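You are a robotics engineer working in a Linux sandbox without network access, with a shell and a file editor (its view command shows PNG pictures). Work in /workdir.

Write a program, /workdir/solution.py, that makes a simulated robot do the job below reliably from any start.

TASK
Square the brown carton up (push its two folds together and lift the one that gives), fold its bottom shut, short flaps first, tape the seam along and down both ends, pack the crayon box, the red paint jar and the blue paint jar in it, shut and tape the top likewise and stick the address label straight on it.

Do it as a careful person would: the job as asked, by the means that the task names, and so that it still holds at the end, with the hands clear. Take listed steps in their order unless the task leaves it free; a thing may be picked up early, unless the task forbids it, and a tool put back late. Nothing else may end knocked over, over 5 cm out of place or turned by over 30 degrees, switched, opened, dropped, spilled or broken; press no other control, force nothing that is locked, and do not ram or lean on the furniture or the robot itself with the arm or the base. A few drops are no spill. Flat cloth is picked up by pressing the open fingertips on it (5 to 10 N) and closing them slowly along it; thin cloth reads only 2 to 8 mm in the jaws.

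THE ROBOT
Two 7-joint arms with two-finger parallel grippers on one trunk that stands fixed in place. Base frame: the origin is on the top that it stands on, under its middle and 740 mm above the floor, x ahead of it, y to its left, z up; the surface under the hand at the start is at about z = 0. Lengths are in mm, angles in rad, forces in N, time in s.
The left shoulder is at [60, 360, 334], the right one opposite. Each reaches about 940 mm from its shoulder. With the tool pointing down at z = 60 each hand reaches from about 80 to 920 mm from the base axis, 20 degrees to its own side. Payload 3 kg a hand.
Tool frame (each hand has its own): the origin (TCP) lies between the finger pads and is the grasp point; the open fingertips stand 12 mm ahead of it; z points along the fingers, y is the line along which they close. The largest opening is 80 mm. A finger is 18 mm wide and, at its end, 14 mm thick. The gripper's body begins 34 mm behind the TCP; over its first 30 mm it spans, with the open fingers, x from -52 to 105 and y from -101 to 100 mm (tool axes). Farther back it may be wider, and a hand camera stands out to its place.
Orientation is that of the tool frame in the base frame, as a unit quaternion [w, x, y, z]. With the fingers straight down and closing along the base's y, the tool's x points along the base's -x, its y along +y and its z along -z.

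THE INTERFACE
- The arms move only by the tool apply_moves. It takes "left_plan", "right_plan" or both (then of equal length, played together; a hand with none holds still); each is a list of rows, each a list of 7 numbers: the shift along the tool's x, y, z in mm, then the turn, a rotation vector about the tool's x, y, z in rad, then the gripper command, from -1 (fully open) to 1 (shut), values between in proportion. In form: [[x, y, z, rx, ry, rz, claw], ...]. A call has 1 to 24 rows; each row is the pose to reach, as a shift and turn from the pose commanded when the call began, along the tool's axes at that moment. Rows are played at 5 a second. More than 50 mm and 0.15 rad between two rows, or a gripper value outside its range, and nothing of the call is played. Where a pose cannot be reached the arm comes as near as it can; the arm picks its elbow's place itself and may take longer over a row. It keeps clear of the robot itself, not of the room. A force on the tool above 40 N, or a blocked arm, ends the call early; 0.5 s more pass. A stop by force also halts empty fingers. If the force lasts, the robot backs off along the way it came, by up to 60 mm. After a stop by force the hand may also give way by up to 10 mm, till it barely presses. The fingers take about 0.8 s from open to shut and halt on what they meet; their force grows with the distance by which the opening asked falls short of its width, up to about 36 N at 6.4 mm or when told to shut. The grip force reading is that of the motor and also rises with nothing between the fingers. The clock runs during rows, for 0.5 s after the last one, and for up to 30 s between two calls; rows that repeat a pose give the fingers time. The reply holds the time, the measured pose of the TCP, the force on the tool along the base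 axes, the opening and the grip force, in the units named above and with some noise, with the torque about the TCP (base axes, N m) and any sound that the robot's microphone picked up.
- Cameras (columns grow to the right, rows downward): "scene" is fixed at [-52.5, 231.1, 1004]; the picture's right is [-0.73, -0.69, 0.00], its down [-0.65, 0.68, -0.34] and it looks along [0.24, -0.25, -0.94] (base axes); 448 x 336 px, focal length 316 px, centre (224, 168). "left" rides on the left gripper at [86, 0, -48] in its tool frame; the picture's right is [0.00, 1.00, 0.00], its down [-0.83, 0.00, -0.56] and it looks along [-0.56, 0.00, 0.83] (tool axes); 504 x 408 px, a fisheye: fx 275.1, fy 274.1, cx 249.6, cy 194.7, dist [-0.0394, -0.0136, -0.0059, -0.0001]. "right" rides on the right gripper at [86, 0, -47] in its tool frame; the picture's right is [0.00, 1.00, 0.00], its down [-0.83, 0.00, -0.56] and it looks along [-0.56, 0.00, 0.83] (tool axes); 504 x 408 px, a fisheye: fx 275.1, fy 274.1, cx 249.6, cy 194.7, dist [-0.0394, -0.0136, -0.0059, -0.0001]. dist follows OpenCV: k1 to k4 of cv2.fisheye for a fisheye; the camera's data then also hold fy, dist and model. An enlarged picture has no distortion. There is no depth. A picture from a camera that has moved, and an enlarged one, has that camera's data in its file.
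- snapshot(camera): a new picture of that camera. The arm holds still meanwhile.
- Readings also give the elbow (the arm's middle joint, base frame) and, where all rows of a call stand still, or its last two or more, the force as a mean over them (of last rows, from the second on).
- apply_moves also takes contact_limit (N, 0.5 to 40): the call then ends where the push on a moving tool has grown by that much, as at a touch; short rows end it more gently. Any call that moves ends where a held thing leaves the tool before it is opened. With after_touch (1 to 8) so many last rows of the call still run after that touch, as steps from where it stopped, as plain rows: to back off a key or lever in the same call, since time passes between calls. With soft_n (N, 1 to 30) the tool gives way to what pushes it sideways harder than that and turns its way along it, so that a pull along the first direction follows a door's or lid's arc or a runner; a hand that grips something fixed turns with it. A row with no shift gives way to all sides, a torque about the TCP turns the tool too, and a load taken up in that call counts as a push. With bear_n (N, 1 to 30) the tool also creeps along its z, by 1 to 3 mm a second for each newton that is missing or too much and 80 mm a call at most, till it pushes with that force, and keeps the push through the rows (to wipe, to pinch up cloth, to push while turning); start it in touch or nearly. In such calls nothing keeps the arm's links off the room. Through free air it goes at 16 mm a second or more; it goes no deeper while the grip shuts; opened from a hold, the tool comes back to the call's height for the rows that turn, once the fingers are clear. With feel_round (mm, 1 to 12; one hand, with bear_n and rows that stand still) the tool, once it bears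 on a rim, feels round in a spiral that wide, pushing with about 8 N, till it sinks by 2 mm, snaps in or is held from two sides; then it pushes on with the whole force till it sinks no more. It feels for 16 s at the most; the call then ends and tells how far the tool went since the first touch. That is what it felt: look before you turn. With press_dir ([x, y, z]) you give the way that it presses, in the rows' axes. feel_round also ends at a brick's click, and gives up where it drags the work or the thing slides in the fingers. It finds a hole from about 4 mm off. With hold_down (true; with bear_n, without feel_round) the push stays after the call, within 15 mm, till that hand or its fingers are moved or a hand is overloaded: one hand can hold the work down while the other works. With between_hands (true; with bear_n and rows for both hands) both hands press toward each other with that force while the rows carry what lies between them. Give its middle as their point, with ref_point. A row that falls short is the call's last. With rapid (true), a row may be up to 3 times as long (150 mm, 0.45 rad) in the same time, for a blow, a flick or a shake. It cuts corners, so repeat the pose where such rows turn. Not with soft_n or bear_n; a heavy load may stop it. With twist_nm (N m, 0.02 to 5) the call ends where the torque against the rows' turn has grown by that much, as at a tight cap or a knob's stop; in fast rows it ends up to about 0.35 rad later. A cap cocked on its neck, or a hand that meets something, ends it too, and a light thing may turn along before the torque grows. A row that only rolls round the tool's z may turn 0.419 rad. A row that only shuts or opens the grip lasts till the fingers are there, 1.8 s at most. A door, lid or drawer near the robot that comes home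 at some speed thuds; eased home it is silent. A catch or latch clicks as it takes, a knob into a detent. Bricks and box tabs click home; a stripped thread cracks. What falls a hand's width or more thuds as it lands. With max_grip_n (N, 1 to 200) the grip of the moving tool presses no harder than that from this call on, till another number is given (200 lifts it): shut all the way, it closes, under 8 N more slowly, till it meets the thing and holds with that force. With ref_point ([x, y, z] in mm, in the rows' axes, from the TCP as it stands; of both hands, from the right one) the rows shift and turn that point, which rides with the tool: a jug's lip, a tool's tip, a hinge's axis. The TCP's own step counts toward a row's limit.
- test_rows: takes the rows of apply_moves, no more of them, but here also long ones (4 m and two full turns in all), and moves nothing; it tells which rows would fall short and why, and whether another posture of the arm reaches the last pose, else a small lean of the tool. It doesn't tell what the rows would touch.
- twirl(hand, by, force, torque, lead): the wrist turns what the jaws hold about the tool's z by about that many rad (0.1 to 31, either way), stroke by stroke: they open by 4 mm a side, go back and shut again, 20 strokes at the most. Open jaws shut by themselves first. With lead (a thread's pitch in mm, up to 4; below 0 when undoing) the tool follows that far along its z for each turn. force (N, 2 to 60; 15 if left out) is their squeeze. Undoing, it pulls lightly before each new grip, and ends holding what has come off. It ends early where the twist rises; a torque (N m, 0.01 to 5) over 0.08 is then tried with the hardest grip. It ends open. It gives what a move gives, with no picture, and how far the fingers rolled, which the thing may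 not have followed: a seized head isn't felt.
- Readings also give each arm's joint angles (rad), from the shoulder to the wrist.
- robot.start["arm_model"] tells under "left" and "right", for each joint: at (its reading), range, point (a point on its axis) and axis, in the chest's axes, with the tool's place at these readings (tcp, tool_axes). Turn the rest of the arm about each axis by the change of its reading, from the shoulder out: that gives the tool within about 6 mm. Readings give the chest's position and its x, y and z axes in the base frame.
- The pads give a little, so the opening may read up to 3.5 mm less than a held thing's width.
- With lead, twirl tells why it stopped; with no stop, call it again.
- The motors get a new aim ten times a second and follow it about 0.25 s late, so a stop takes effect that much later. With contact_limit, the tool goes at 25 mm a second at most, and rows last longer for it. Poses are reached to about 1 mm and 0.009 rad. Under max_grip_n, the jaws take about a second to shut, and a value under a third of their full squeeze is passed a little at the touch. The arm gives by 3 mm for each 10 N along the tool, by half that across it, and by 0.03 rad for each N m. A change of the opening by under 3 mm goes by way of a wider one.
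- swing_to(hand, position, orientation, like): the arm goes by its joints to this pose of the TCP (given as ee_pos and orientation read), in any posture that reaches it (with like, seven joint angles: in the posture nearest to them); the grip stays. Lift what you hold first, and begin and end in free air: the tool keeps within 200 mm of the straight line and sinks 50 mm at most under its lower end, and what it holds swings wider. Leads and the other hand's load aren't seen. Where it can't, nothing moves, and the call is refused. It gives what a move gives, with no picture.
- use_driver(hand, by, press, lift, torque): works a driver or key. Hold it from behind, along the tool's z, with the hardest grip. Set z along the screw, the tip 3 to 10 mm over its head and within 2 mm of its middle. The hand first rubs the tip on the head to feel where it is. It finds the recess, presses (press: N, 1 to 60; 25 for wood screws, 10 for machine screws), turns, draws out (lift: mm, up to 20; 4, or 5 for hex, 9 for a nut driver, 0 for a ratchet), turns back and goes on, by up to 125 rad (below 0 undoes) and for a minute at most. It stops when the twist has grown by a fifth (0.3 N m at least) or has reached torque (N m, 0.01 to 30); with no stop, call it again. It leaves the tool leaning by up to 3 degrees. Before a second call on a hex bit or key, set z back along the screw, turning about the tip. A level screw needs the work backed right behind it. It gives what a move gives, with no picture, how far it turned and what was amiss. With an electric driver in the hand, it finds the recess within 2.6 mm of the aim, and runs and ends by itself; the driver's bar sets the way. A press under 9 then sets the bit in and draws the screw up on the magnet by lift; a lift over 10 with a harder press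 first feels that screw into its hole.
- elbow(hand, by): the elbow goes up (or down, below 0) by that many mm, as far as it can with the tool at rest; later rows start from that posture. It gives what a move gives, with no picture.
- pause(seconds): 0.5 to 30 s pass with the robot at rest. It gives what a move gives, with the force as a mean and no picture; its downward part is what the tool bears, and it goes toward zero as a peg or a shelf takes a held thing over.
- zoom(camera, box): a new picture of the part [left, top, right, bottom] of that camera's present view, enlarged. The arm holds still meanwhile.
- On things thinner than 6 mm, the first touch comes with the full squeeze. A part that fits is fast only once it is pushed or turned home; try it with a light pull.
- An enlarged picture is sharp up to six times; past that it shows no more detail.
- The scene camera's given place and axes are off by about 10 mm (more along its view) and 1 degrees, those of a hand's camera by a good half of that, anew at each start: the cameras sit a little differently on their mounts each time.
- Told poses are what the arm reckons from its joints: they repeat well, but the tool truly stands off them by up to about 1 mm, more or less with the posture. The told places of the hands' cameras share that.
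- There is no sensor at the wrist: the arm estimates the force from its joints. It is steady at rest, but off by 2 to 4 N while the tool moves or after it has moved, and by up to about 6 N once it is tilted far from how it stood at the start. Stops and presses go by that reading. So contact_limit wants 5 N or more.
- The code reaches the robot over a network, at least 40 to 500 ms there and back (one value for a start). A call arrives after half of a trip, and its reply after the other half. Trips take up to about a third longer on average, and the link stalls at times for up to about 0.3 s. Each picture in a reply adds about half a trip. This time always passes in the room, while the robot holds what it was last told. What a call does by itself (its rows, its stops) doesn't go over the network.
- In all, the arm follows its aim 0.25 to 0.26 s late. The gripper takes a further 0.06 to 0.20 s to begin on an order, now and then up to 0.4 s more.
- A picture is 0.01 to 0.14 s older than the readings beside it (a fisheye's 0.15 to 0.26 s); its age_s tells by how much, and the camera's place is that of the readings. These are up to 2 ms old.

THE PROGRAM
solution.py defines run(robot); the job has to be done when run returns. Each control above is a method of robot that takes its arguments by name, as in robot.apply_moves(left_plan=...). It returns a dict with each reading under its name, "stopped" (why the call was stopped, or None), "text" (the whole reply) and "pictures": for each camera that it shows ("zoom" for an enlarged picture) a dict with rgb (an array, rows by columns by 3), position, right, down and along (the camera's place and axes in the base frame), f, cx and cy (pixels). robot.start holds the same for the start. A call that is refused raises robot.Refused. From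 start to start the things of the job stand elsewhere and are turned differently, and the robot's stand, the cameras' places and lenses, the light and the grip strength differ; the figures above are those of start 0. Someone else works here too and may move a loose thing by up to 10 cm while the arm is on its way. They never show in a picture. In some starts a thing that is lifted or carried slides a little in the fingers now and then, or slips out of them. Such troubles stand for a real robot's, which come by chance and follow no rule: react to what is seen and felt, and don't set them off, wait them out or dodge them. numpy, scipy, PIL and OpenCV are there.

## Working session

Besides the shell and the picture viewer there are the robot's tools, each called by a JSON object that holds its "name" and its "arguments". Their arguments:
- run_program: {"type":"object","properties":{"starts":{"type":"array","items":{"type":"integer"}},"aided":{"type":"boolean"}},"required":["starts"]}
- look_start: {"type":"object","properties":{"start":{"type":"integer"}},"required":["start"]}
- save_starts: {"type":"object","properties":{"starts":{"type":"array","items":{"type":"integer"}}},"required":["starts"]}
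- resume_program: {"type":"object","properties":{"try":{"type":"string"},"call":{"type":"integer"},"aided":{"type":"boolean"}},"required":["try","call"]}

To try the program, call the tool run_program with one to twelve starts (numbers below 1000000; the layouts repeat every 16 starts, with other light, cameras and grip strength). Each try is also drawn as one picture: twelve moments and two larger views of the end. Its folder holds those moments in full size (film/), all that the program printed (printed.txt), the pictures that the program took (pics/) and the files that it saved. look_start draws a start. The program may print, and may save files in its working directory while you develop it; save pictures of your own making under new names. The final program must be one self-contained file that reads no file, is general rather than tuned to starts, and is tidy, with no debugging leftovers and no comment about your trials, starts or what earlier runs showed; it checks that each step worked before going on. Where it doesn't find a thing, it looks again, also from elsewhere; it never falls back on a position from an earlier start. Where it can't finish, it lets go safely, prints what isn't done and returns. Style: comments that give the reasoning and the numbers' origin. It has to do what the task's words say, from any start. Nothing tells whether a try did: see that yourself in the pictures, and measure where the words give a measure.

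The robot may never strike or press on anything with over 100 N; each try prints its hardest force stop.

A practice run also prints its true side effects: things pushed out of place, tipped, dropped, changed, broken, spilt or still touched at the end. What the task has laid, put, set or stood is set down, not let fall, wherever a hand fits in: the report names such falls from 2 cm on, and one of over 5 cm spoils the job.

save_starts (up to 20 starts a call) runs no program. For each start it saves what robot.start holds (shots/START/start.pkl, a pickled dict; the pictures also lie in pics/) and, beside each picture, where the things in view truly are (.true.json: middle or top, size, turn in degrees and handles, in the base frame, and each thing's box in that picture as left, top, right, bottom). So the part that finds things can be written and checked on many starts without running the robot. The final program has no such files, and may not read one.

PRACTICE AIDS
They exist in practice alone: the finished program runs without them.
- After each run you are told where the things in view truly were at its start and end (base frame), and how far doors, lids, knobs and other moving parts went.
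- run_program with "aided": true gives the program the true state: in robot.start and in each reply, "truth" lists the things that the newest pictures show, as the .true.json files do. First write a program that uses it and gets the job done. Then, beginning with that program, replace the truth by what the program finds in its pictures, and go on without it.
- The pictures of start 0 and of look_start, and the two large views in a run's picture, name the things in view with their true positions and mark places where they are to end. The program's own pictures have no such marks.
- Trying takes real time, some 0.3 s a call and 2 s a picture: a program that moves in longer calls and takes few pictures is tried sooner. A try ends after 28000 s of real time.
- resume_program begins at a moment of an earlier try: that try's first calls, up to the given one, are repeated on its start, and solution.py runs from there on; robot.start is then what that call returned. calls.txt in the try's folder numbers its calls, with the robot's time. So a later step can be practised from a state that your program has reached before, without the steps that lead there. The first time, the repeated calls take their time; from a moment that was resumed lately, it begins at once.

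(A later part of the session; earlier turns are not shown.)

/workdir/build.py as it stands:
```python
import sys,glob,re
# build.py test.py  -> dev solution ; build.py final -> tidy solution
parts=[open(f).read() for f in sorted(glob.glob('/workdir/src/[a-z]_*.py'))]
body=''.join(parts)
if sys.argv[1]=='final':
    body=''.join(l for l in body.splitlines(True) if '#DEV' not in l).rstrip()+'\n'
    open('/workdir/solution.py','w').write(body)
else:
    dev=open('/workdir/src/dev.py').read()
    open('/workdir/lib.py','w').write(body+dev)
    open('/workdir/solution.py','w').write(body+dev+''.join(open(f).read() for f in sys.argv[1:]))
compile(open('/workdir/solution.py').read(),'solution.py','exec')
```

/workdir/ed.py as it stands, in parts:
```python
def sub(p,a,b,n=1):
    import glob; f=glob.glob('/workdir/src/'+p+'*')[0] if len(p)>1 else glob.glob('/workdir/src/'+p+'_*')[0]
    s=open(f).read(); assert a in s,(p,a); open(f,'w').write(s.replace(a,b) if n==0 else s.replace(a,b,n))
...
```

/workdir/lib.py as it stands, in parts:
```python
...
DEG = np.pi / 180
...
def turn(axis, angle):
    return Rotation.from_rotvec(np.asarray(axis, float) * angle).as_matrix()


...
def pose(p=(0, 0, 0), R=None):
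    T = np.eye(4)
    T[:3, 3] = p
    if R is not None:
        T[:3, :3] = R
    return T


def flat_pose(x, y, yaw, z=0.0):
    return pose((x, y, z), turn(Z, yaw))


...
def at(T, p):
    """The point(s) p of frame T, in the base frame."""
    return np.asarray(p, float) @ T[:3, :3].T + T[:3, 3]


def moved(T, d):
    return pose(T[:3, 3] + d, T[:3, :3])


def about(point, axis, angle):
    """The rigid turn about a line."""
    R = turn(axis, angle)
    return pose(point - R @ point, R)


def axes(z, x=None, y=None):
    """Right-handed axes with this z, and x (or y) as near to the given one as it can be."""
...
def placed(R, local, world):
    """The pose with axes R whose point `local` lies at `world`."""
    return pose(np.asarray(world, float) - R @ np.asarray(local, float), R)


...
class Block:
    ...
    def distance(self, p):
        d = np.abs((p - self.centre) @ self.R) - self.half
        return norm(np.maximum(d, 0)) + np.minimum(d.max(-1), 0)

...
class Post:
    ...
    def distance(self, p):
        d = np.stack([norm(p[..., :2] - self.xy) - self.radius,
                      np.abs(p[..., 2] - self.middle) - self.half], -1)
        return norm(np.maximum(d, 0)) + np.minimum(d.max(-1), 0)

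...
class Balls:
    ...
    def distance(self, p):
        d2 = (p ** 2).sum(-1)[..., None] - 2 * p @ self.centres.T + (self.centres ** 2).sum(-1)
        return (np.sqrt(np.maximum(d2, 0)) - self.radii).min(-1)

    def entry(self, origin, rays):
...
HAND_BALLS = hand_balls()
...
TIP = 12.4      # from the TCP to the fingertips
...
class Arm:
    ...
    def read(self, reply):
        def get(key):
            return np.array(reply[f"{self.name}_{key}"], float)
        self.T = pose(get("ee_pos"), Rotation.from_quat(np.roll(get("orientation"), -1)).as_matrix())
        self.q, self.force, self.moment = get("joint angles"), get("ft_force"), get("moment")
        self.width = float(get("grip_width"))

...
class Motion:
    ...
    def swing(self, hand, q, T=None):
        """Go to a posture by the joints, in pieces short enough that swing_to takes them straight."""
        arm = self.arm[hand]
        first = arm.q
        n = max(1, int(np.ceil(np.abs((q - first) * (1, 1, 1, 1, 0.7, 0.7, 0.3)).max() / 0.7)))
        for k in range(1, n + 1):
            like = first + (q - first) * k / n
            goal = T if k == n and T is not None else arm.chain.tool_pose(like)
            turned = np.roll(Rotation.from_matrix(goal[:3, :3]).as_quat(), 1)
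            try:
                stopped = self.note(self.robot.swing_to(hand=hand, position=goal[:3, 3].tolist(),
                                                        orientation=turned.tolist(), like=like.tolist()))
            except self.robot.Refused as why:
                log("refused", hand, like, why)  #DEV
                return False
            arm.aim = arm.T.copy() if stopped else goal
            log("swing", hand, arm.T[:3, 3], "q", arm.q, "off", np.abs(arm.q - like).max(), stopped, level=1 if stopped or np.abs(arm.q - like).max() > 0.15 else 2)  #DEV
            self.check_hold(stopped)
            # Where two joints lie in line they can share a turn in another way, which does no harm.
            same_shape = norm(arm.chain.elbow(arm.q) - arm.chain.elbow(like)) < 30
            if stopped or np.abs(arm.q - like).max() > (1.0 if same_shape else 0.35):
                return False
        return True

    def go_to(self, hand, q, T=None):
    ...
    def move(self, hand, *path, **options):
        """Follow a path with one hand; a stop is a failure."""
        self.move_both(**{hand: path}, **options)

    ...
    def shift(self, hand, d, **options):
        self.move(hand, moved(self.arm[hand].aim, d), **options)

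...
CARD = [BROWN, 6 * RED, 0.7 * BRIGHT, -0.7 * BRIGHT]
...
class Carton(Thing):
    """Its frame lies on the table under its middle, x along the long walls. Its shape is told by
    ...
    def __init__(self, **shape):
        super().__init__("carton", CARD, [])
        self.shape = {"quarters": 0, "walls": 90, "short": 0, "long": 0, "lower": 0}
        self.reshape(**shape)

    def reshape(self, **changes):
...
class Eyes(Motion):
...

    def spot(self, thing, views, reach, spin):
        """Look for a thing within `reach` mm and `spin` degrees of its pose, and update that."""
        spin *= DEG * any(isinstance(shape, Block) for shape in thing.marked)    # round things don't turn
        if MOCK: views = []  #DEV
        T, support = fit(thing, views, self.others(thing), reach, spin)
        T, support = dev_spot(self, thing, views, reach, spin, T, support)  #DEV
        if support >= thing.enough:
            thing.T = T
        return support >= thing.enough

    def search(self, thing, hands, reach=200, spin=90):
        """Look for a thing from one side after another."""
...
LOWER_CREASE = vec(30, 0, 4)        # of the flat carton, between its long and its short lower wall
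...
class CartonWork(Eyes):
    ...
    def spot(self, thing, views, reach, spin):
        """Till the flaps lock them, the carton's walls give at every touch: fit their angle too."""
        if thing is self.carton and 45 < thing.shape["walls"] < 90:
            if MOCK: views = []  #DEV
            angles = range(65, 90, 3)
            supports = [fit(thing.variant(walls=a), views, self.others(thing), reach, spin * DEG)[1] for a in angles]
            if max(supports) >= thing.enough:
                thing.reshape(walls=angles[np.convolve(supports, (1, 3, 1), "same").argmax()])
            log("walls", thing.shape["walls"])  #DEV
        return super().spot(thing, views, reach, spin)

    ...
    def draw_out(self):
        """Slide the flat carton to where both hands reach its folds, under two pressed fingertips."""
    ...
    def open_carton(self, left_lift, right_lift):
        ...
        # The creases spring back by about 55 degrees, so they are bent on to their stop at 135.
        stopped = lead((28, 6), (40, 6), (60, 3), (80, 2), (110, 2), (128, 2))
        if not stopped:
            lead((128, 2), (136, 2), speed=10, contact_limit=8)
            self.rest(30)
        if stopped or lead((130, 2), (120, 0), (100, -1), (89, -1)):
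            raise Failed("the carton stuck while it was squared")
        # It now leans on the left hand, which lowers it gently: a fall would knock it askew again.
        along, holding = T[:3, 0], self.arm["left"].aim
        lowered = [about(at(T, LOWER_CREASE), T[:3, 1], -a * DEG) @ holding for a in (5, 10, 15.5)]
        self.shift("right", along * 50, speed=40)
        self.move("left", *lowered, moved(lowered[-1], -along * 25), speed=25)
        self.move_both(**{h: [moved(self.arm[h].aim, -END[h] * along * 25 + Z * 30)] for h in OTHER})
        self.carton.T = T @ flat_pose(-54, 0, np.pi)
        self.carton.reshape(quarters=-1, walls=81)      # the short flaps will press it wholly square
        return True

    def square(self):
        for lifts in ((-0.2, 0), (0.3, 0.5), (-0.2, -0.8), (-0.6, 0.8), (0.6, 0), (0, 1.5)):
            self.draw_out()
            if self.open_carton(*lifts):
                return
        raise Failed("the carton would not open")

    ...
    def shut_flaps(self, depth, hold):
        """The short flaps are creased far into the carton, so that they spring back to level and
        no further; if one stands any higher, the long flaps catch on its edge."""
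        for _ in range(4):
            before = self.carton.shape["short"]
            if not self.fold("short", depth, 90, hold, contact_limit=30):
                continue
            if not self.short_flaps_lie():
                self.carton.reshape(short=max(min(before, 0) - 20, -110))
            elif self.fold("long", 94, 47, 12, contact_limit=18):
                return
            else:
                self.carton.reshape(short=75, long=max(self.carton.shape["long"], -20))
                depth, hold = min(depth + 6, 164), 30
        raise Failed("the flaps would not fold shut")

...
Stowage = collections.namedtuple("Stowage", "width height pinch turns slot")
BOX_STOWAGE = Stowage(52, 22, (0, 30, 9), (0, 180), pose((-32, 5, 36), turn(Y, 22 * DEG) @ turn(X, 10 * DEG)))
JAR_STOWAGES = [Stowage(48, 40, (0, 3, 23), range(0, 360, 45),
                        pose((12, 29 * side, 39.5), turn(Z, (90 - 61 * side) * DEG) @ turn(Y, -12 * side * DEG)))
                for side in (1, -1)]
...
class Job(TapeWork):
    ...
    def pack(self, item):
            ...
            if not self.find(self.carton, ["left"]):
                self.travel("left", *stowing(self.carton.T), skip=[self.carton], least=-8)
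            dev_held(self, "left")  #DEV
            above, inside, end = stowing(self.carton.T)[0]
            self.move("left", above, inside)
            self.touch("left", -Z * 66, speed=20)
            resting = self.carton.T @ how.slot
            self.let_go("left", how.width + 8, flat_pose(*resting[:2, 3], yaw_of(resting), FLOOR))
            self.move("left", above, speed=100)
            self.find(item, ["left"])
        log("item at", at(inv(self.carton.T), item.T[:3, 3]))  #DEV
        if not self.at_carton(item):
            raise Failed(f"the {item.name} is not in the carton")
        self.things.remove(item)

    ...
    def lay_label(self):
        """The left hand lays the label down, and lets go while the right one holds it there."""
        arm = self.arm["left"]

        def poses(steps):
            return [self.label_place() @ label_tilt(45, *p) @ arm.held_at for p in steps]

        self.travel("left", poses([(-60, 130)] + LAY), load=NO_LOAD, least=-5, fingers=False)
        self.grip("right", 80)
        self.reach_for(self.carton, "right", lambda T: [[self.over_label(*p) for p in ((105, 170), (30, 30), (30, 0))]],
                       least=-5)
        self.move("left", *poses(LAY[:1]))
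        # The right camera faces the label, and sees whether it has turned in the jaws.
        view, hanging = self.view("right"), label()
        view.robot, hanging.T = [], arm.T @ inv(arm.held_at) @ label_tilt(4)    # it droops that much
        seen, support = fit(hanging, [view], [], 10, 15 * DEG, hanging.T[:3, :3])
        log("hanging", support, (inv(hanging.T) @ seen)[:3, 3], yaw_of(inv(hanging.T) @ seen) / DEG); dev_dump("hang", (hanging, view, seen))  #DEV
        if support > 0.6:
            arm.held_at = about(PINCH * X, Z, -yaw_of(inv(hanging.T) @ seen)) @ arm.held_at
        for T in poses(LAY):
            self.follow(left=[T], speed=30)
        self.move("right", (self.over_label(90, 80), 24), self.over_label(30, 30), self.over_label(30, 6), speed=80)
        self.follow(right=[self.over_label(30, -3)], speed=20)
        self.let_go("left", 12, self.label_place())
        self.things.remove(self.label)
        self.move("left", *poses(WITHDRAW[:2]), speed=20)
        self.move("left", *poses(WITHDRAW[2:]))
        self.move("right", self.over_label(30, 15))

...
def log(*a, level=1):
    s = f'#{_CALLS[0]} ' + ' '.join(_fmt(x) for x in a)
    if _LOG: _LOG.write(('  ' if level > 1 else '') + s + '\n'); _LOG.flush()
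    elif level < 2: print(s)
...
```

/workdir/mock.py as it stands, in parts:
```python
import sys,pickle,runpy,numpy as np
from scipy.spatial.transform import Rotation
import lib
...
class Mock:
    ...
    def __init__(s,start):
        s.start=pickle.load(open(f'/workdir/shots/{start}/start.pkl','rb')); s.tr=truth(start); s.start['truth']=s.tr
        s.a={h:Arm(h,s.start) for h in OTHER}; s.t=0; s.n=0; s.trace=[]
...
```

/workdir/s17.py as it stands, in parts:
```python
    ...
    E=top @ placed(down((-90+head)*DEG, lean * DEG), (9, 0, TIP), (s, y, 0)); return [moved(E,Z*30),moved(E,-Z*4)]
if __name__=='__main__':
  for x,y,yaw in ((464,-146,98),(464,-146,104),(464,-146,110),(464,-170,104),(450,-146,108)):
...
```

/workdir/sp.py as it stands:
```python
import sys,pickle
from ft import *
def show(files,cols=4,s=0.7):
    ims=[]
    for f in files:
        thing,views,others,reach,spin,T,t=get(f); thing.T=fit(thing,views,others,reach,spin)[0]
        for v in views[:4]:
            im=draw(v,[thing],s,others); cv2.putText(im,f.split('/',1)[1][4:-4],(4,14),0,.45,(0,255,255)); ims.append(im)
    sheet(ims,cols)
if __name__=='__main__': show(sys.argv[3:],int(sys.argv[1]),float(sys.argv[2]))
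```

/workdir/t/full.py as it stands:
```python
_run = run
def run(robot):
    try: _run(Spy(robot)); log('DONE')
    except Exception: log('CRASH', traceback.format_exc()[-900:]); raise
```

View /workdir/v/m.png

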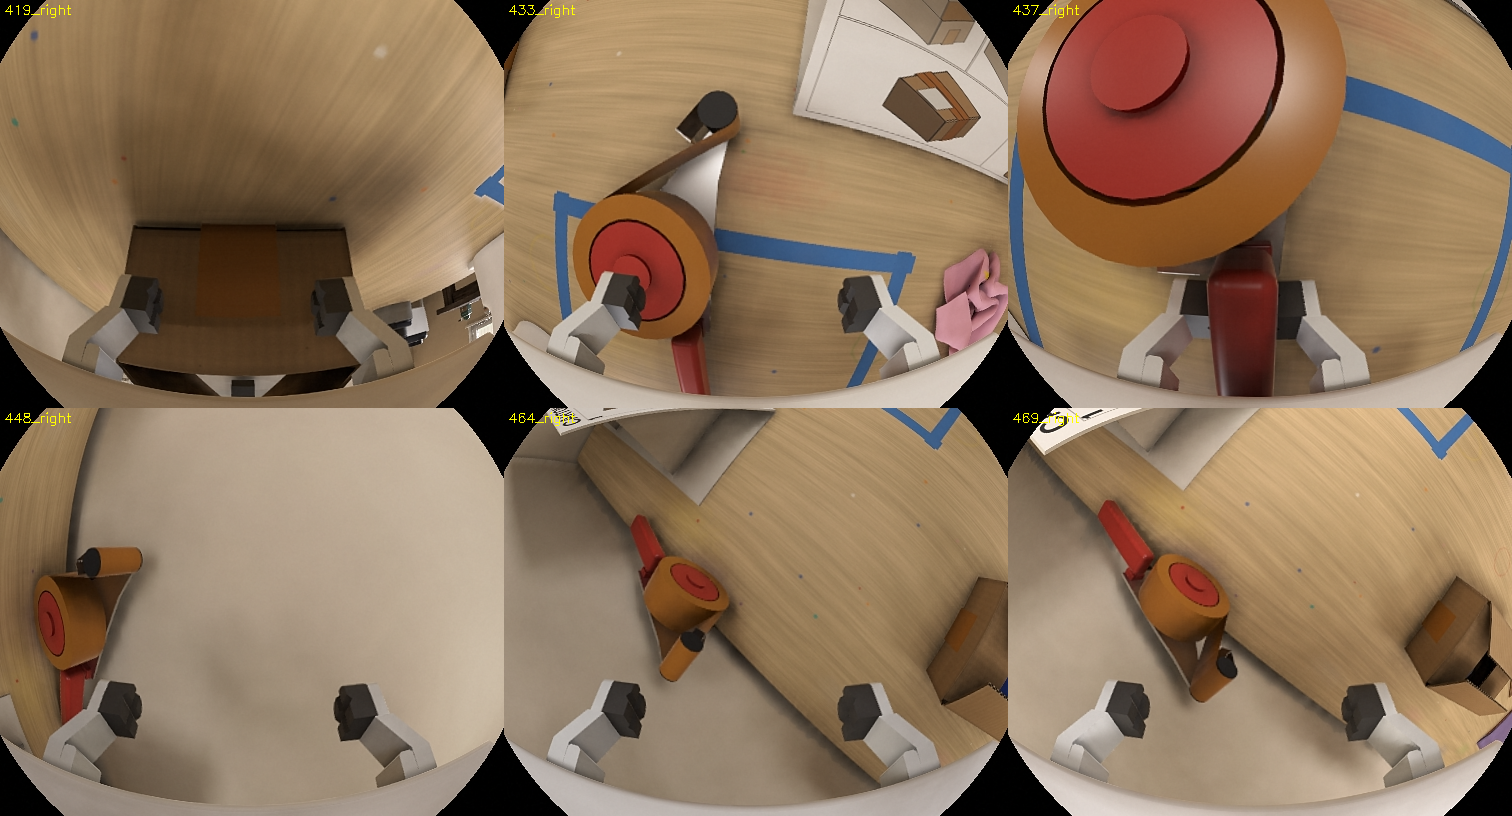

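```bash
cd /workdir && cat > ev.py <<'EOF'
import glob,re,sys,collections
cnt=collections.Counter()
for d in sorted(glob.glob('runs/*')):
    if int(d[5:8])<int(sys.argv[1]): continue
    try: L=open(d+'/log.txt').read().splitlines()
    except: continue
    held=None; ev=[]; n0=0
    for l in L:
        m=re.match(r'\s*#(\d+) (.*)',l)
        if not m: continue
        n,b=int(m[1]),m[2]
        if b.startswith('take '): held=' '.join(b.split()[1:-1]).split()[-1]; cnt[held]+=1; n0=n
        if 'held thing left' in b and not b.startswith(('FAILED','CRASH')): ev.append(f"{n}:{held}+{n-n0} {b.split()[1]}{re.search(r'[[].*?]',b)[0]}")
        if b.startswith('hub') and (float(b.split()[1])<0.7): ev.append(f'{n}:{b}')
    if ev: print(d[5:],ev)
print(cnt)
EOF
python3 ev.py 50; python3 lg.py 058_start112 1 262 345 | cut -c1-170 | grep -v "spot red paint jar 200"; grep -h "rows left" runs/058_start102/log.txt | sed -n '$!d;p' | cut -c1-100; for s in 100 101 102 103 104; do python3 lg.py 058_start$s 2 56 80 | grep -A5 -E "span" | cut -c1-120 | head -0;  done; python3 lg.py 058_start102 2 58 72 | cut -c1-130
```

```text
054_start22 ['380:gun+42 right[231.2 -572.1 132.3]']
056_start17 ['136:hub 0.41 [0.75 0.00 -1.25]', '171:gun+36 right[210.0 -577.0 31.9]']
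056_start3 ['442:gun+73 left[-31.2 116.8 94.6]']
058_start101 ['147:hub 0.01 [-0.75 0.00 -16.8]']
058_start104 ['337:hub 0.64 [1.00 0.00 -2.50]']
058_start105 ['284:jar+1 left[237.3 112.5 110.0]', '396:gun+8 right[612.4 -491.3 309.7]']
058_start114 ['257:jar+1 left[343.2 195.8 110.2]', '268:jar+1 left[361.8 179.2 110.5]']
Counter({'gun': 73, 'leaflet': 53, 'jar': 51, 'box': 24, 'label': 23})
== runs/058_start112
262 s spot red paint jar 16 sup 0.98 [389.1 252.4] 0.00 moved 1.12
264 s take red paint jar 46.6
267 s spot carton 16 sup 0.58 [445.0 -227.0] 109.1 moved 2.30
267 s spot carton 130 sup 0.43 [509.8 -111.0] 100.4 moved 131.1
270 s spot carton 200 sup 0.51 [421.5 -366.3] 41.9 moved 143.4
274 s spot carton 200 sup 0.91 [445.5 -228.0] 108.9 moved 3.40
277 s rows left t 670.6 [417.4 -227.1 64.0] err [-0.12 -0.28 16.3] 0.00 F [-0.60 1.30 0.00] w 46.6 q [0.96 0.85 -0.04 1.48 0.53 1.00 1.48] row 15 (left hand): touch
280 s spot red paint jar 16 sup 0.22 [417.2 -232.5] 137.9 moved 7.16
280 s spot red paint jar 130 sup 0.53 [405.4 -197.4] 137.9 moved 29.9
299 s FAILED the red paint jar was not found pack > find > search
299 s item at [12.0 29.0 8.00]
299 s10 STEP 10 pack the blue paint jar clock 701.4 cpu 120
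303 s10 spot blue paint jar 16 sup 0.98 [455.6 189.6] 0.00 moved 2.26
305 s10 take blue paint jar 46.6
308 s10 spot carton 16 sup 0.70 [445.0 -231.0] 109.2 moved 3.04
310 s10 rows left t 725.9 [466.4 -212.3 62.9] err [0.10 0.52 15.2] 0.00 F [-1.50 0.20 -1.10] w 46.6 q [0.99 0.81 0.02 1.61 -0.69 0.73 -1.82] row 15 (left hand): touch
313 s10 spot blue paint jar 16 sup 0.98 [482.9 -206.9] -99.8 moved 14.9
313 s10 item at [10.3 -43.8 8.00]
313 s11 STEP 11 fold the top shut clock 729.5 cpu 122
323 s11 spot carton 16 sup 0.93 [444.8 -231.5] 109.0 moved 0.56
326 s11 fold short 160 None 160.0 [4.00 -17.1 17.4] [-5.40 8.30 0.80]
330 s11 lie (1.46 1.46 0.10 1.45)
334 s11 spot carton 16 sup 0.85 [444.5 -229.3] 107.8 moved 2.26
337 s11 fold short 160 None 160.0 [6.80 -18.8 13.7] [-4.40 12.8 7.80]
341 s11 lie (1.28 1.30 0.09 1.53)
345 s11 spot carton 16 sup 0.72 [442.0 -226.0] 107.8 moved 4.10
  #153 rows left t 397.4 [478.9 -255.5 344.1] err [0.12 0.06 -0.30] 0.00 F [-1.70 -2.00 -1.10] w 80.
== runs/058_start102
59 s spot carton 16 sup 0.98 [474.0 -248.2] -92.3 moved 2.06
60 s rows left t 145.2 [481.6 -59.2 18.9] err [0.08 0.18 0.37] 0.00 F [-0.10 0.50 0.70] w 49.9 q [0.76 0.65 0.03 2.08 0.36 0.31 -1
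60 s rows right t 145.2 [466.6 -438.0 19.0] err [0.17 0.40 -0.51] 0.00 F [-0.10 -0.80 0.20] w 50.4 q [-0.53 0.41 0.30 2.55 0.62 0.
61 s rows left t 147.5 [481.6 -58.8 14.0] err [0.08 0.58 7.47] 0.00 F [-0.80 -0.40 0.90] w 49.9 q [0.75 0.67 0.04 2.07 0.36 0.30 -
61 s table left 0.22 [-0.80 -0.40 0.90]
62 s rows right t 149.8 [466.5 -438.2 14.6] err [0.07 0.20 7.09] 0.00 F [0.20 0.60 0.00] w 50.4 q [-0.53 0.42 0.30 2.54 0.63 0.32 
62 s table right 0.03 [0.20 0.60 0.00]
63 s rows left t 151.6 [481.1 -64.6 14.4] err [-0.22 -0.22 -0.22] 0.00 F [-1.50 0.30 -0.20] w 49.9 q [0.76 0.67 0.04 2.06 0.36 0.3
63 s rows right t 151.6 [466.5 -433.3 17.8] err [-0.13 0.11 -0.17] 0.00 F [0.00 0.80 -0.20] w 50.4 q [-0.52 0.41 0.30 2.55 0.63 0.
64 s rows left t 152.9 [483.3 -68.6 14.4] err [2.58 10.8 -0.44] 0.01 F [-2.20 25.0 5.30] w 50.1 q [0.78 0.68 0.02 2.04 0.34 0.33 -
64 s rows right t 152.9 [468.0 -429.4 20.4] err [0.77 -11.0 2.64] 0.02 F [-1.50 -25.9 0.00] w 50.4 q [-0.51 0.40 0.30 2.56 0.64 0.
64 s edges [-169.0 2.15 3.64] [169.0 1.30 11.2] [-0.70 50.9 5.30]
65 s rows left t 156.0 [482.0 -66.7 14.4] err [0.93 3.83 -0.55] 0.00 F [-0.30 10.9 1.00] w 49.9 q [0.77 0.67 0.03 2.05 0.34 0.32 -
65 s rows right t 156.0 [468.0 -412.2 77.7] err [0.40 -3.22 1.51] 0.01 F [-0.30 -11.0 2.50] w 50.4 q [-0.25 0.18 0.12 2.67 0.29 0.
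65 s span 330.5 [0.00 21.9 -1.50]
66 s rows left t 161.5 [481.0 -83.4 97.0] err [0.47 0.67 0.03] 0.00 F [0.30 1.20 -0.50] w 49.9 q [0.44 0.52 0.38 2.15 0.52 0.26 -1
66 s rows right t 161.5 [471.4 -335.2 144.8] err [0.82 -1.00 2.19] 0.00 F [0.80 -2.00 3.50] w 50.4 q [-0.03 -0.03 0.05 2.68 0.50 0
67 s rows left t 165.7 [477.9 -152.3 176.5] err [0.08 -0.12 0.42] 0.00 F [-0.40 1.90 -0.40] w 49.9 q [0.58 0.45 0.30 2.00 0.39 0.4
67 s rows right t 165.7 [470.9 -337.5 138.3] err [0.44 -0.26 0.58] 0.00 F [-1.50 -2.70 3.00] w 50.4 q [-0.11 0.07 -0.03 2.58 0.97 
68 s rows left t 169.4 [477.4 -175.7 190.0] err [0.53 0.55 0.23] 0.00 F [-1.80 5.00 -0.20] w 49.9 q [0.65 0.46 0.26 1.93 0.37 0.48
68 s rows right t 169.4 [470.4 -339.3 136.3] err [-0.04 -1.62 -0.01] 0.00 F [1.60 -4.80 -1.10] w 50.4 q [-0.15 0.11 -0.05 2.56 1.0
70 s rows left t 205.4 [480.9 -71.0 68.5] err [-0.20 -1.09 -0.36] 0.00 F [-1.00 -1.20 1.00] w 49.9 q [0.41 0.58 0.39 2.15 0.58 0.2
70 s rows right t 205.4 [470.9 -336.2 145.2] err [0.39 -0.32 0.54] 0.00 F [-0.20 -1.60 -0.90] w 50.4 q [-0.02 -0.04 0.07 2.69 0.28
71 s rows right t 207.5 [468.3 -385.7 145.1] err [-0.22 0.14 0.44] 0.01 F [0.50 1.20 -0.90] w 50.4 q [-0.08 -0.04 0.01 2.69 0.27 0
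72 s rows left t 210.7 [482.0 -61.2 18.6] err [-0.48 -26.0 7.82] 0.04 F [-1.60 0.40 2.80] w 49.9 q [-0.04 0.90 0.81 2.15 0.68 -0.0
72 s FAILED a move was stopped (row 13 (left hand): the force on the tool passed its limit at 40 N (the readings are from after th/workdir/ev.py:13: FutureWarning: Possible nested set at position 1
  if 'held thing left' in b and not b.startswith(('FAILED','CRASH')): ev.append(f"{n}:{held}+{n-n0} {b.split()[1]}{re.search(r'[[].*?]',b)[0]}")
```

```bash
cd /workdir && ls runs/058_start112 | tr '\n' ' '; python3 sp.py 4 0.8 runs/058_start112/spot2[67]*.pkl runs/058_start112/spot280_red130.pkl runs/058_start112/spot288*.pkl runs/058_start112/spot313*.pkl
```

```text
calls.txt film film.png log.txt pics printed.txt solution.py spot104_car16.pkl spot116_car16.pkl spot127_tap16.pkl spot144_car16.pkl spot181_tap16.pkl spot190_car30.pkl spot203_car16.pkl spot216_car16.pkl spot230_car16.pkl spot240_car16.pkl spot248_cra16.pkl spot253_car16.pkl spot258_cra16.pkl spot262_red16.pkl spot267_car130.pkl spot267_car16.pkl spot270_car200.pkl spot274_car200.pkl spot280_red130.pkl spot280_red16.pkl spot284_red200.pkl spot288_red200.pkl spot291_red200.pkl spot296_red200.pkl spot299_red200.pkl spot303_blu16.pkl spot308_car16.pkl spot313_blu16.pkl spot323_car16.pkl spot334_car16.pkl spot345_car16.pkl spot352_car16.pkl spot359_car16.pkl spot366_car16.pkl spot37_lea16.pkl spot43_lea16.pkl spot48_car16.pkl spot55_car16.pkl spot61_car16.pkl spot90_car16.pkl step0.pkl step1.pkl step10.pkl step11.pkl step2.pkl step3.pkl step4.pkl step5.pkl step6.pkl step7.pkl step8.pkl step9.pkl tape190_-1.pkl tape190_1.pkl 
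```

View /workdir/v/m.png

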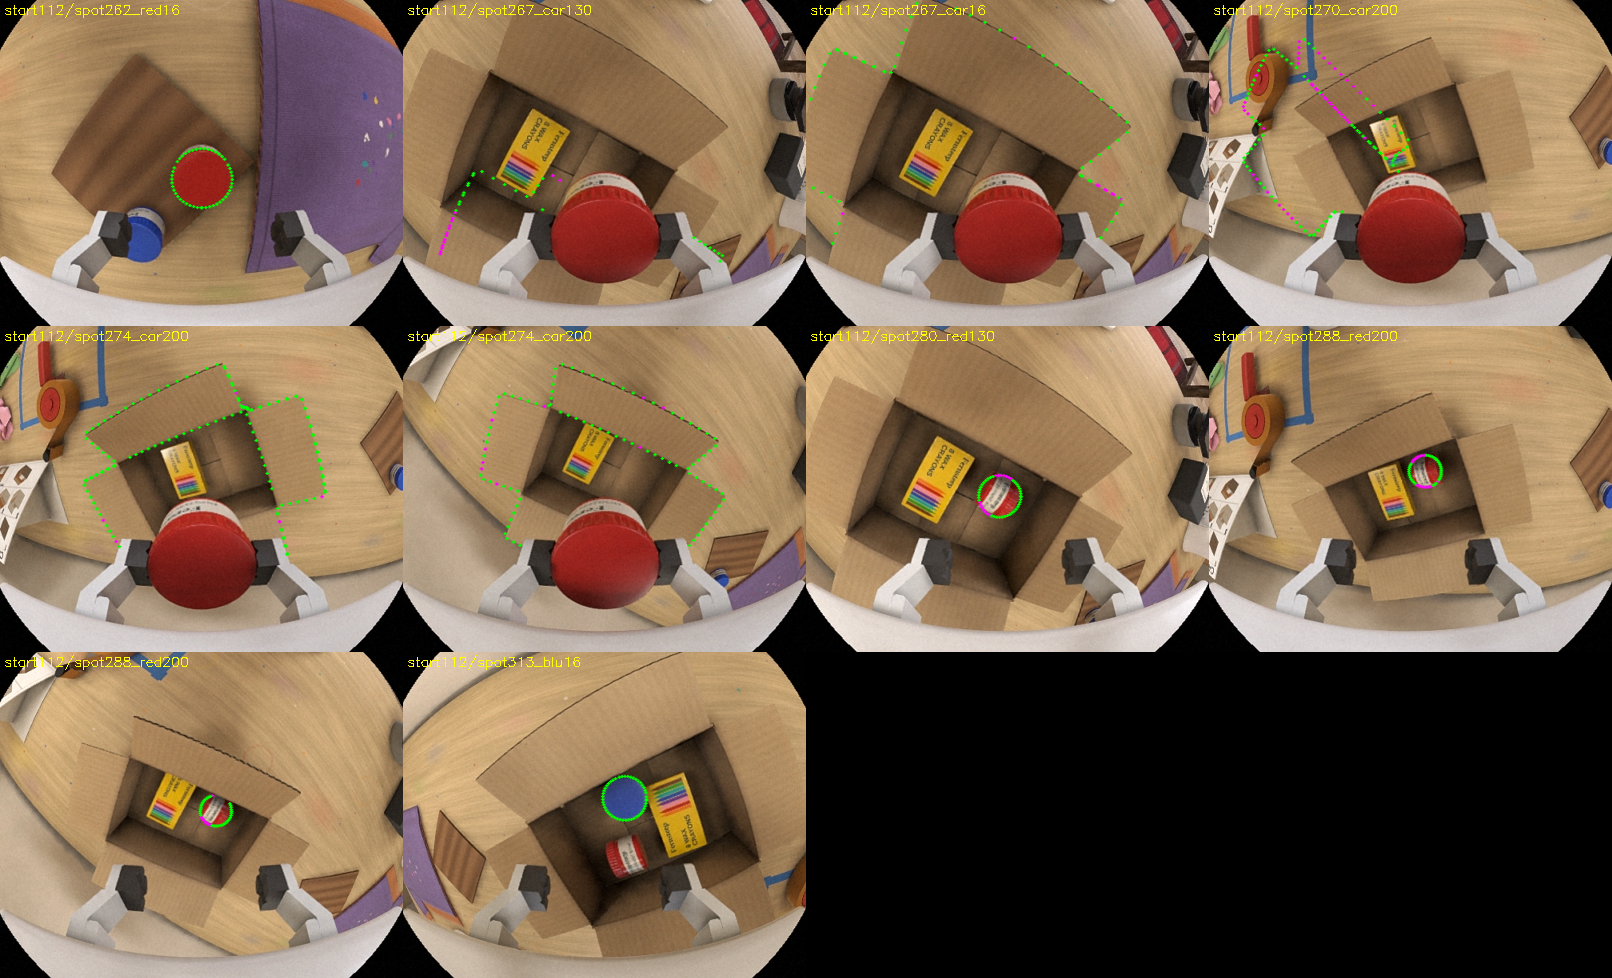

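```bash
cd /workdir && for d in runs/056* runs/058*; do echo $d $(grep -E "item at|STEP (9|10|11) " $d/log.txt | grep "item at" | sed 's/.*item at//') $(python3 - <<EOF
import re
L=open('$d/log.txt').read().split('STEP 8 ')[-1].split('STEP 11')[0].splitlines()
print([re.search(r'\[\S+ \S+ (\S+)\]',l)[1] for l in L if l.endswith('touch')])
EOF
); done; python3 lg.py 058_start112 2 275 280 | cut -c1-200; sed -n 1,40p src/b_kin.py | head -5; grep -n "def hand_balls" -A22 src/*.py; grep -h "lie " runs/058*/log.txt | cut -d' ' -f2- | tr '\n' ' '
```

```text
runs/056_start12 [-38.8 6.56 8.00] [9.87 31.5 8.00] [12.3 -34.8 8.00] ['43.8', '53.1']
runs/056_start17 [-37.8 10.6 8.00] [7.26 29.0 8.00] [12.1 -30.9 8.00] ['43.9', '52.0', '51.6']
runs/056_start22 [-36.8 7.14 8.00] [11.9 30.9 8.00] [10.7 -30.7 8.00] ['44.4', '49.2', '51.8']
runs/056_start26 [-37.4 9.43 8.00] [9.79 31.1 8.00] [9.89 -33.0 8.00] ['50.1', '50.8']
runs/056_start3 [-37.8 7.43 8.00] [11.6 32.6 8.00] [11.9 -31.6 8.00] ['51.0', '50.0']
runs/056_start31 [-37.1 10.2 8.00] [11.8 33.8 8.00] [12.0 -32.2 8.00] ['62.0', '51.1']
runs/058_start100 [-37.7 6.75 8.00] [14.9 32.0 8.00] [11.7 -31.5 8.00] ['51.0', '51.0']
runs/058_start101 [-36.3 5.65 8.00] [4.26 32.6 8.00] [8.73 -31.6 8.00] ['43.1', '62.9', '50.6']
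runs/058_start102 ['22.7', '14.0', '14.6']
runs/058_start103 [-37.9 6.29 8.00] [11.9 31.7 8.00] [10.6 -30.1 8.00] ['43.7', '51.2', '50.9']
runs/058_start104 [-35.4 7.27 8.00] [15.5 33.6 8.00] [9.20 -30.9 8.00] ['60.8', '50.7']
runs/058_start105 [-37.8 7.49 8.00] [11.3 38.5 8.00] [8.74 -30.8 8.00] ['61.9', '51.4']
runs/058_start107 ['22.7', '13.8', '14.5']
runs/058_start109 [-37.7 6.16 8.00] [17.2 34.1 8.00] [10.4 -32.2 8.00] ['43.5', '64.0', '51.0']
runs/058_start112 [-37.0 8.06 8.00] [12.0 29.0 8.00] [10.3 -43.8 8.00] ['44.3', '64.0', '62.9']
runs/058_start114 [-36.6 6.34 8.00] [11.6 37.6 8.00] [6.81 -32.5 8.00] ['61.1', '50.9']
== runs/058_start112
275 s swing left [416.9 -227.0 204.1] q [0.98 0.63 -0.08 1.49 0.50 1.20 1.57] off 0.02 None
276 s rows left t 667.0 [417.5 -227.2 113.7] err [-0.02 -0.38 0.02] 0.00 F [-1.60 0.20 -1.60] w 46.6 q [0.97 0.76 -0.05 1.50 0.52 1.06 1.51] None
277 s rows left t 670.6 [417.4 -227.1 64.0] err [-0.12 -0.28 16.3] 0.00 F [-0.60 1.30 0.00] w 46.6 q [0.96 0.85 -0.04 1.48 0.53 1.00 1.48] row 15 (left hand): touch
278 s rows left t 671.8 [417.4 -227.1 63.8] err [0.00 0.00 -0.20] 0.00 F [-0.60 1.10 -1.50] w 55.7 q [0.96 0.85 -0.04 1.48 0.53 1.00 1.48] None
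279 s rows left t 673.9 [417.7 -226.4 204.2] err [0.18 0.42 0.52] 0.00 F [-1.10 -0.20 -1.00] w 55.7 q [0.96 0.63 -0.05 1.49 0.48 1.20 1.58] None
280 s spot red paint jar 16 sup 0.22 [417.2 -232.5] 137.9 moved 7.16
280 s spot red paint jar 130 sup 0.53 [405.4 -197.4] 137.9 moved 29.9
280 s choices right 68 (36 room2@(0, 16)/1)
# ------------------------------------------------------------------ the arm's shape and joints

def hand_balls():
    """The gripper without its fingers as spheres (x, y, z, r) in the tool frame. The outer
    bounds are the stated ones; the parts within them were measured in pictures of the hand."""
src/b_kin.py:3:def hand_balls():
src/b_kin.py-4-    """The gripper without its fingers as spheres (x, y, z, r) in the tool frame. The outer
src/b_kin.py-5-    bounds are the stated ones; the parts within them were measured in pictures of the hand."""
src/b_kin.py-6-    body = [(0, y, z, 21) for y in np.linspace(-81, 81, 9) for z in (-54, -78)]
src/b_kin.py-7-    corners = [(x, y, -42, 9) for x in (-9, 9) for y in (-93, 93)]
src/b_kin.py-8-    back_box = [(-37, y, z, 17) for y in (-6, 6) for z in (-58, -74)]
src/b_kin.py-9-    camera = [(89, 0, -52, 19), (66, 0, -66, 10), (46, 0, -76, 12)]
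src/b_kin.py-10-    flange = [(0, 0, -92, 34), (0, 0, -135, 48)]
src/b_kin.py-11-    plug_and_grip = [(0, y, -120, 24) for y in (-68, 68)]
src/b_kin.py-12-    return np.array(body + corners + back_box + camera + flange + plug_and_grip, float)
src/b_kin.py-13-
src/b_kin.py-14-
src/b_kin.py-15-class Chain:
src/b_kin.py-16-    """One arm's kinematics from robot.start["arm_model"]; works on many postures at once."""
src/b_kin.py-17-
src/b_kin.py-18-    def __init__(self, model, chest):
src/b_kin.py-19-        self.q0 = vec(*model["at"])
src/b_kin.py-20-        self.low, self.high = np.array(model["range"]).T
src/b_kin.py-21-        self.point = at(chest, model["point"])
src/b_kin.py-22-        self.axis = unit(np.array(model["axis"]) @ chest[:3, :3].T)
src/b_kin.py-23-        tool_axes = Rotation.from_matrix(np.array(model["tool_axes"]).T).as_matrix()
src/b_kin.py-24-        self.tool = chest @ pose(model["tcp"], tool_axes)
src/b_kin.py-25-        self.cross = np.array([np.cross(a, np.eye(3)).T for a in self.axis])
lie (1.22 1.20 1.01 1.25) lie (1.10 0.88 1.87 1.93) lie (1.23 1.29 0.97 1.23) lie (1.36 1.42 1.77 1.88) lie (1.40 1.39 0.97 1.26) lie (1.42 1.27 1.89 2.00) lie (1.26 1.34 0.97 1.07) lie (1.26 1.15 1.67 1.78) lie (1.16 1.16 0.94 1.13) lie (1.36 1.24 1.74 1.83) lie (1.18 1.25 0.92 1.11) lie (1.20 1.23 0.95 1.19) lie (1.31 1.22 1.76 1.95) lie (1.20 1.28 0.95 1.09) lie (1.46 1.46 0.10 1.45) lie (1.28 1.30 0.09 1.53) lie (1.24 1.31 0.98 1.14) lie (1.41 1.34 1.68 1.91) 
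```

```bash
cd /workdir && python3 build.py t/full.py && cat > s20.py <<'EOF'
from lib import *
import sys
C=Carton(lower=90,short=-77,long=-51); C.T=np.eye(4)
names=[f'{k}{s}{p}' for k in('short','long') for s in '+-' for p in ('wall','low','top')]
def report(how,roll=22,dzs=(16,3,0)):
    grip = placed(turn(X, roll * DEG) @ axes(-Z, x=Y), (0, 0, TIP), how.pinch)
    end = how.slot @ pose(-Z * how.height / 2) @ grip
    for dz in dzs:
        T=moved(end,Z*dz); P=at(T,HAND_BALLS[:,:3]); r=HAND_BALLS[:,3]
        d=np.array([s.distance(P)-r for s in C.marked])
        print(round(T[2,3],1),[(names[k],round(d[k].min(),1),HAND_BALLS[d[k].argmin()].astype(int).tolist()) for k in np.argsort(d.min(1))[:4]])
if __name__=='__main__':
  for how in [BOX_STOWAGE]+JAR_STOWAGES: report(how)
EOF
python3 s20.py | sed 's/np.float64//g'; grep -h STATE runs/056*/log.txt | grep -E "T=-(4|5|6)" | cut -c1-250 | head; python3 lg.py 058_start109 2 255 275 | grep -E "rows left|spot" | cut -c1-110
```

```text
64.8 [('short+wall', (6.0), [0, 81, -78, 21]), ('short+top', (7.5), [0, 81, -78, 21]), ('long-wall', (11.1), [-37, 6, -74, 17]), ('long-top', (11.6), [-37, 6, -74, 17])]
51.8 [('short+wall', (6.0), [0, 81, -78, 21]), ('long+top', (6.2), [89, 0, -52, 19]), ('short-top', (9.8), [-9, -93, -42, 9]), ('short+top', (9.9), [0, 81, -78, 21])]
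48.8 [('long+top', (3.8), [89, 0, -52, 19]), ('short+wall', (6.0), [0, 81, -78, 21]), ('short-top', (6.8), [-9, -93, -42, 9]), ('short-wall', (9.2), [-9, -93, -42, 9])]
69.7 [('long-top', (14.1), [0, -81, -78, 21]), ('long-wall', (14.2), [0, -81, -54, 21]), ('short-wall', (17.5), [9, -93, -42, 9]), ('long+top', (18.3), [89, 0, -52, 19])]
56.7 [('long-wall', (6.8), [0, -81, -78, 21]), ('long-top', (6.9), [0, -81, -78, 21]), ('short+top', (7.3), [-9, 93, -42, 9]), ('long+top', (8.2), [89, 0, -52, 19])]
53.7 [('short+top', (4.6), [-9, 93, -42, 9]), ('long-wall', (5.6), [0, -81, -78, 21]), ('short+wall', (5.7), [-9, 93, -42, 9]), ('long-top', (5.8), [0, -81, -78, 21])]
69.7 [('long+top', (14.1), [0, 81, -78, 21]), ('long+wall', (14.2), [0, 81, -54, 21]), ('short-wall', (17.5), [9, 93, -42, 9]), ('long-top', (18.3), [89, 0, -52, 19])]
56.7 [('long+wall', (6.8), [0, 81, -78, 21]), ('long+top', (6.9), [0, 81, -78, 21]), ('short+top', (7.3), [-9, -93, -42, 9]), ('long-top', (8.2), [89, 0, -52, 19])]
53.7 [('short+top', (4.6), [-9, -93, -42, 9]), ('long+wall', (5.6), [0, 81, -78, 21]), ('short+wall', (5.7), [-9, -93, -42, 9]), ('long+top', (5.8), [0, 81, -78, 21])]
#322 STATE back T=-51 back wall=90 front T=-51 left B=90 left T=155 left wall=90 right B=90 right T=154 right wall=90
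#355 STATE back T=-52 back wall=90 front B=90 front T=-51 left B=90 left T=156 left wall=90 right B=90 right T=155 right wall=90
#304 STATE back T=-51 back wall=90 front T=-51 left B=90 left T=156 left wall=90 right B=90 right T=154 right wall=90
#311 STATE back T=-51 back wall=90 front T=-50 left B=90 left T=155 left wall=90 right B=90 right T=156 right wall=90
#328 STATE back T=-52 back wall=90 front B=90 front T=-51 left B=90 left T=155 left wall=90 right B=90 right T=155 right wall=90
#306 STATE back T=-51 back wall=89 front B=90 front T=-51 left B=90 left T=156 left wall=91 right B=90 right T=156 right wall=91
255 s rows left t 599.8 [282.2 177.4 96.7] err [-0.36 0.06 0.20] 0.01 F [2.50 1.60 -1.50] w 50.6 q [0.59 -0.06
256 s rows left t 604.0 [426.9 -263.3 199.2] err [-0.25 0.14 0.45] 0.00 F [-0.50 2.10 -1.00] w 50.6 q [0.79 0.
257 s spot carton 16 sup 0.90 [443.8 -225.5] 108.9 moved 3.91
258 s rows left t 605.8 [425.6 -260.3 109.2] err [-0.08 -0.21 0.45] 0.00 F [2.40 0.40 -0.20] w 50.6 q [0.78 0.
259 s rows left t 610.2 [425.8 -260.7 43.5] err [0.12 -0.61 0.75] 0.00 F [-0.30 1.40 0.90] w 50.6 q [0.80 0.92
260 s rows left t 611.2 [425.5 -259.9 43.4] err [-0.30 0.80 -0.10] 0.00 F [0.40 1.70 0.20] w 60.5 q [0.80 0.92
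261 s rows left t 613.5 [425.1 -259.4 199.0] err [-0.58 0.69 0.25] 0.00 F [1.40 1.20 -1.30] w 60.5 q [0.79 0.6
262 s spot crayon box 16 sup 0.88 [450.2 -263.1] 104.7 moved 5.80
263 s9 rows left t 614.7 [425.3 -259.5 198.9] err [-0.38 0.59 0.15] 0.00 F [1.20 0.70 0.00] w 72.6 q [0.79 0.6
266 s9 spot red paint jar 16 sup 0.98 [349.8 88.5] 0.00 moved 0.56
267 s9 rows left t 622.7 [351.7 89.2 40.8] err [0.26 0.69 0.30] 0.00 F [0.90 1.10 1.20] w 72.6 q [0.81 0.35 -0
268 s9 rows left t 624.4 [351.7 88.8 40.6] err [0.26 0.29 0.10] 0.00 F [1.10 1.00 1.20] w 46.6 q [0.81 0.35 -0
269 s9 rows left t 625.9 [351.3 88.7 111.3] err [-0.14 0.19 0.80] 0.00 F [1.30 1.80 -2.00] w 46.6 q [0.82 0.14
270 s9 rows left t 629.1 [416.1 -224.6 204.0] err [0.34 -0.24 0.32] 0.01 F [1.90 0.70 -1.40] w 46.6 q [1.00 0.
271 s9 spot carton 16 sup 0.93 [445.2 -227.2] 108.8 moved 2.30
272 s9 rows left t 630.9 [417.6 -226.6 113.9] err [0.33 -0.54 0.22] 0.00 F [1.90 0.00 2.10] w 46.6 q [0.99 0.7
273 s9 rows left t 634.5 [417.4 -225.8 64.0] err [0.13 0.26 16.3] 0.00 F [3.10 2.00 1.10] w 46.6 q [0.98 0.85 
274 s9 rows left t 635.9 [417.5 -225.9 64.2] err [0.10 -0.10 0.20] 0.00 F [1.90 1.50 2.00] w 55.7 q [0.98 0.85
275 s9 rows left t 638.0 [417.8 -225.7 203.7] err [0.53 0.36 0.02] 0.00 F [1.50 -0.40 0.60] w 55.7 q [0.97 0.6
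```

```bash
cd /workdir && cat ed.py m.sh && cat > /tmp/e.py <<'EOF'
from ed import *
sub('a','''        d2 = (p ** 2).sum(-1)[..., None] - 2 * p @ self.centres.T + (self.centres ** 2).sum(-1)
        return (np.sqrt(np.maximum(d2, 0)) - self.radii).min(-1)
''','''        batches = np.array_split(p.reshape(-1, 3), 1 + p.size * len(self.radii) // 10 ** 6)     # to spare memory
        return np.concatenate([(cdist(b, self.centres) - self.radii).min(1) for b in batches]).reshape(p.shape[:-1])
''')
sub('a','from scipy.spatial.transform','from scipy.spatial.distance import cdist\nfrom scipy.spatial.transform')
sub('f','''    def spot(self, thing, views, reach, spin):
        """Look for a thing within `reach` mm and `spin` degrees of its pose, and update that."""
''','''    def spot(self, thing, views, reach, spin):
        """Look for a thing within `reach` mm and `spin` degrees of its pose, and update that.
        A narrow search meets fewer chance likenesses, so it needs less support."""
''')
sub('f','''        if support >= thing.enough:
            thing.T = T
        return support >= thing.enough
''','''        found = support >= thing.enough * (0.75 if reach < 20 else 1)
        if found:
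            thing.T = T
        return found
''')
sub('g','super().__init__("carton", CARD, [])','super().__init__("carton", CARD, [], enough=0.65)')
sub('g','if max(supports) >= thing.enough:','if max(supports) >= 0.5:')
sub('g','''        along, holding = T[:3, 0], self.arm["left"].aim
        lowered = [about(at(T, LOWER_CREASE), T[:3, 1], -a * DEG) @ holding for a in (5, 10, 15.5)]
        self.shift("right", along * 50, speed=40)
''','''        self.carton.T = T @ flat_pose(-54, 0, np.pi)
        self.carton.reshape(quarters=-1, walls=81)      # the short flaps will press it wholly square
        along, holding = T[:3, 0], self.arm["left"].aim
        edge = at(holding, (-9, 0, TIP))
        lowered = [moved(holding, at(about(at(T, LOWER_CREASE), T[:3, 1], -a * DEG), edge) - edge) for a in (5, 10, 14.5)]
        self.shift("right", along * 50, speed=40)
''')
sub('g','''        self.carton.T = T @ flat_pose(-54, 0, np.pi)
        self.carton.reshape(quarters=-1, walls=81)      # the short flaps will press it wholly square
        return True
''','''        return True
''')
sub('g','''        for lifts in ((-0.2, 0), (0.3, 0.5), (-0.2, -0.8), (-0.6, 0.8), (0.6, 0), (0, 1.5)):
            self.draw_out()
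''','''        if self.carton.shape["walls"] > 45:
            return
        for lifts in ((-0.2, 0), (0.3, 0.5), (-0.2, -0.8), (-0.6, 0.8), (0.6, 0), (0, 1.5)):
            self.draw_out()
''')
sub('g','max(min(before, 0) - 20, -110)','max(min(before, 0) - 20, -95)')
sub('i','pose((-32, 5, 36)','pose((-35, 3, 36)')
sub('i','pose((12, 29 * side, 39.5)','pose((15, 29 * side, 39.5)')
sub('i','''            self.move("left", above, speed=100)
''','''            self.move("left", self.arm["left"].aim @ pose(-Z * 15), above, speed=80)   # out from under a lid's rim
''')
sub('i','if support > 0.6:\n            arm.held_at','if support > 0.4:\n            arm.held_at')
EOF
python3 build.py t/full.py; /usr/bin/time -v python3 mock.py 11 2>&1 | grep -E "Maximum res|Elapsed|DONE|CRASH"; PYTHONPATH=. python3 /tmp/e.py && python3 build.py t/full.py && /usr/bin/time -v python3 mock.py 11 2>&1 | grep -E "Maximum res|Elapsed|DONE|CRASH|FAILED"; python3 s20.py | sed 's/np.float64//g' | cut -c1-150
```

```text
def sub(p,a,b,n=1):
    import glob; f=glob.glob('/workdir/src/'+p+'*')[0] if len(p)>1 else glob.glob('/workdir/src/'+p+'_*')[0]
    s=open(f).read(); assert a in s,(p,a); open(f,'w').write(s.replace(a,b) if n==0 else s.replace(a,b,n))
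def cut(p,a,b,new):
    import glob; f=glob.glob(f'/workdir/src/{p}_*')[0]; s=open(f).read(); i=s.index(a); j=s.index(b,i) if b else len(s); open(f,'w').write(s[:i]+new+s[j:])
#!/bin/bash
# m.sh starts... : mock, show only warnings
printf '%s\n' "$@" | OMP_NUM_THREADS=1 xargs -P2 -I{} sh -c "python3 mock.py {} > v/mock{}.txt 2>&1"
for s in "$@"; do echo "== $s"; grep -e choices -e " place " -e FAILED -e CRASH -e Error -e DONE -e 'no look' -e STEP v/mock$s.txt | awk '/STEP/{st=$3;next}{$1="s" st; print}' | sed -E 's/choices (left|right) [0-9]+ /\1 /' | uniq | cut -c1-120 | tr '\n' ';'; echo; done
64.8 [('short+wall', (6.0), [0, 81, -78, 21]), ('short+top', (7.5), [0, 81, -78, 21]), ('long-wall', (11.1), [-37, 6, -74, 17]), ('long-top', (11.6), 
51.8 [('short+wall', (6.0), [0, 81, -78, 21]), ('long+top', (6.2), [89, 0, -52, 19]), ('short-top', (9.8), [-9, -93, -42, 9]), ('short+top', (9.9), [0
48.8 [('long+top', (3.8), [89, 0, -52, 19]), ('short+wall', (6.0), [0, 81, -78, 21]), ('short-top', (6.8), [-9, -93, -42, 9]), ('short-wall', (9.2), [
69.7 [('long-top', (14.1), [0, -81, -78, 21]), ('long-wall', (14.2), [0, -81, -54, 21]), ('short-wall', (17.5), [9, -93, -42, 9]), ('long+top', (18.3)
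56.7 [('long-wall', (6.8), [0, -81, -78, 21]), ('long-top', (6.9), [0, -81, -78, 21]), ('short+top', (7.3), [-9, 93, -42, 9]), ('long+top', (8.2), [89
53.7 [('short+top', (4.6), [-9, 93, -42, 9]), ('long-wall', (5.6), [0, -81, -78, 21]), ('short+wall', (5.7), [-9, 93, -42, 9]), ('long-top', (5.8), [0
69.7 [('long+top', (14.1), [0, 81, -78, 21]), ('long+wall', (14.2), [0, 81, -54, 21]), ('short-wall', (17.5), [9, 93, -42, 9]), ('long-top', (18.3), [
56.7 [('long+wall', (6.8), [0, 81, -78, 21]), ('long+top', (6.9), [0, 81, -78, 21]), ('short+top', (7.3), [-9, -93, -42, 9]), ('long-top', (8.2), [89,
53.7 [('short+top', (4.6), [-9, -93, -42, 9]), ('long+wall', (5.6), [0, 81, -78, 21]), ('short+wall', (5.7), [-9, -93, -42, 9]), ('long+top', (5.8), [Traceback (most recent call last):
  File "/tmp/e.py", line 22, in <module>
    sub('g','super().__init__("carton", CARD, [])','super().__init__("carton", CARD, [], enough=0.65)')
    ~~~^^^^^^^^^^^^^^^^^^^^^^^^^^^^^^^^^^^^^^^^^^^^^^^^^^^^^^^^^^^^^^^^^^^^^^^^^^^^^^^^^^^^^^^^^^^^^^^^
  File "/workdir/ed.py", line 3, in sub
    s=open(f).read(); assert a in s,(p,a); open(f,'w').write(s.replace(a,b) if n==0 else s.replace(a,b,n))
                             ^^^^^^
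AssertionError: ('g', 'super().__init__("carton", CARD, [])')
```

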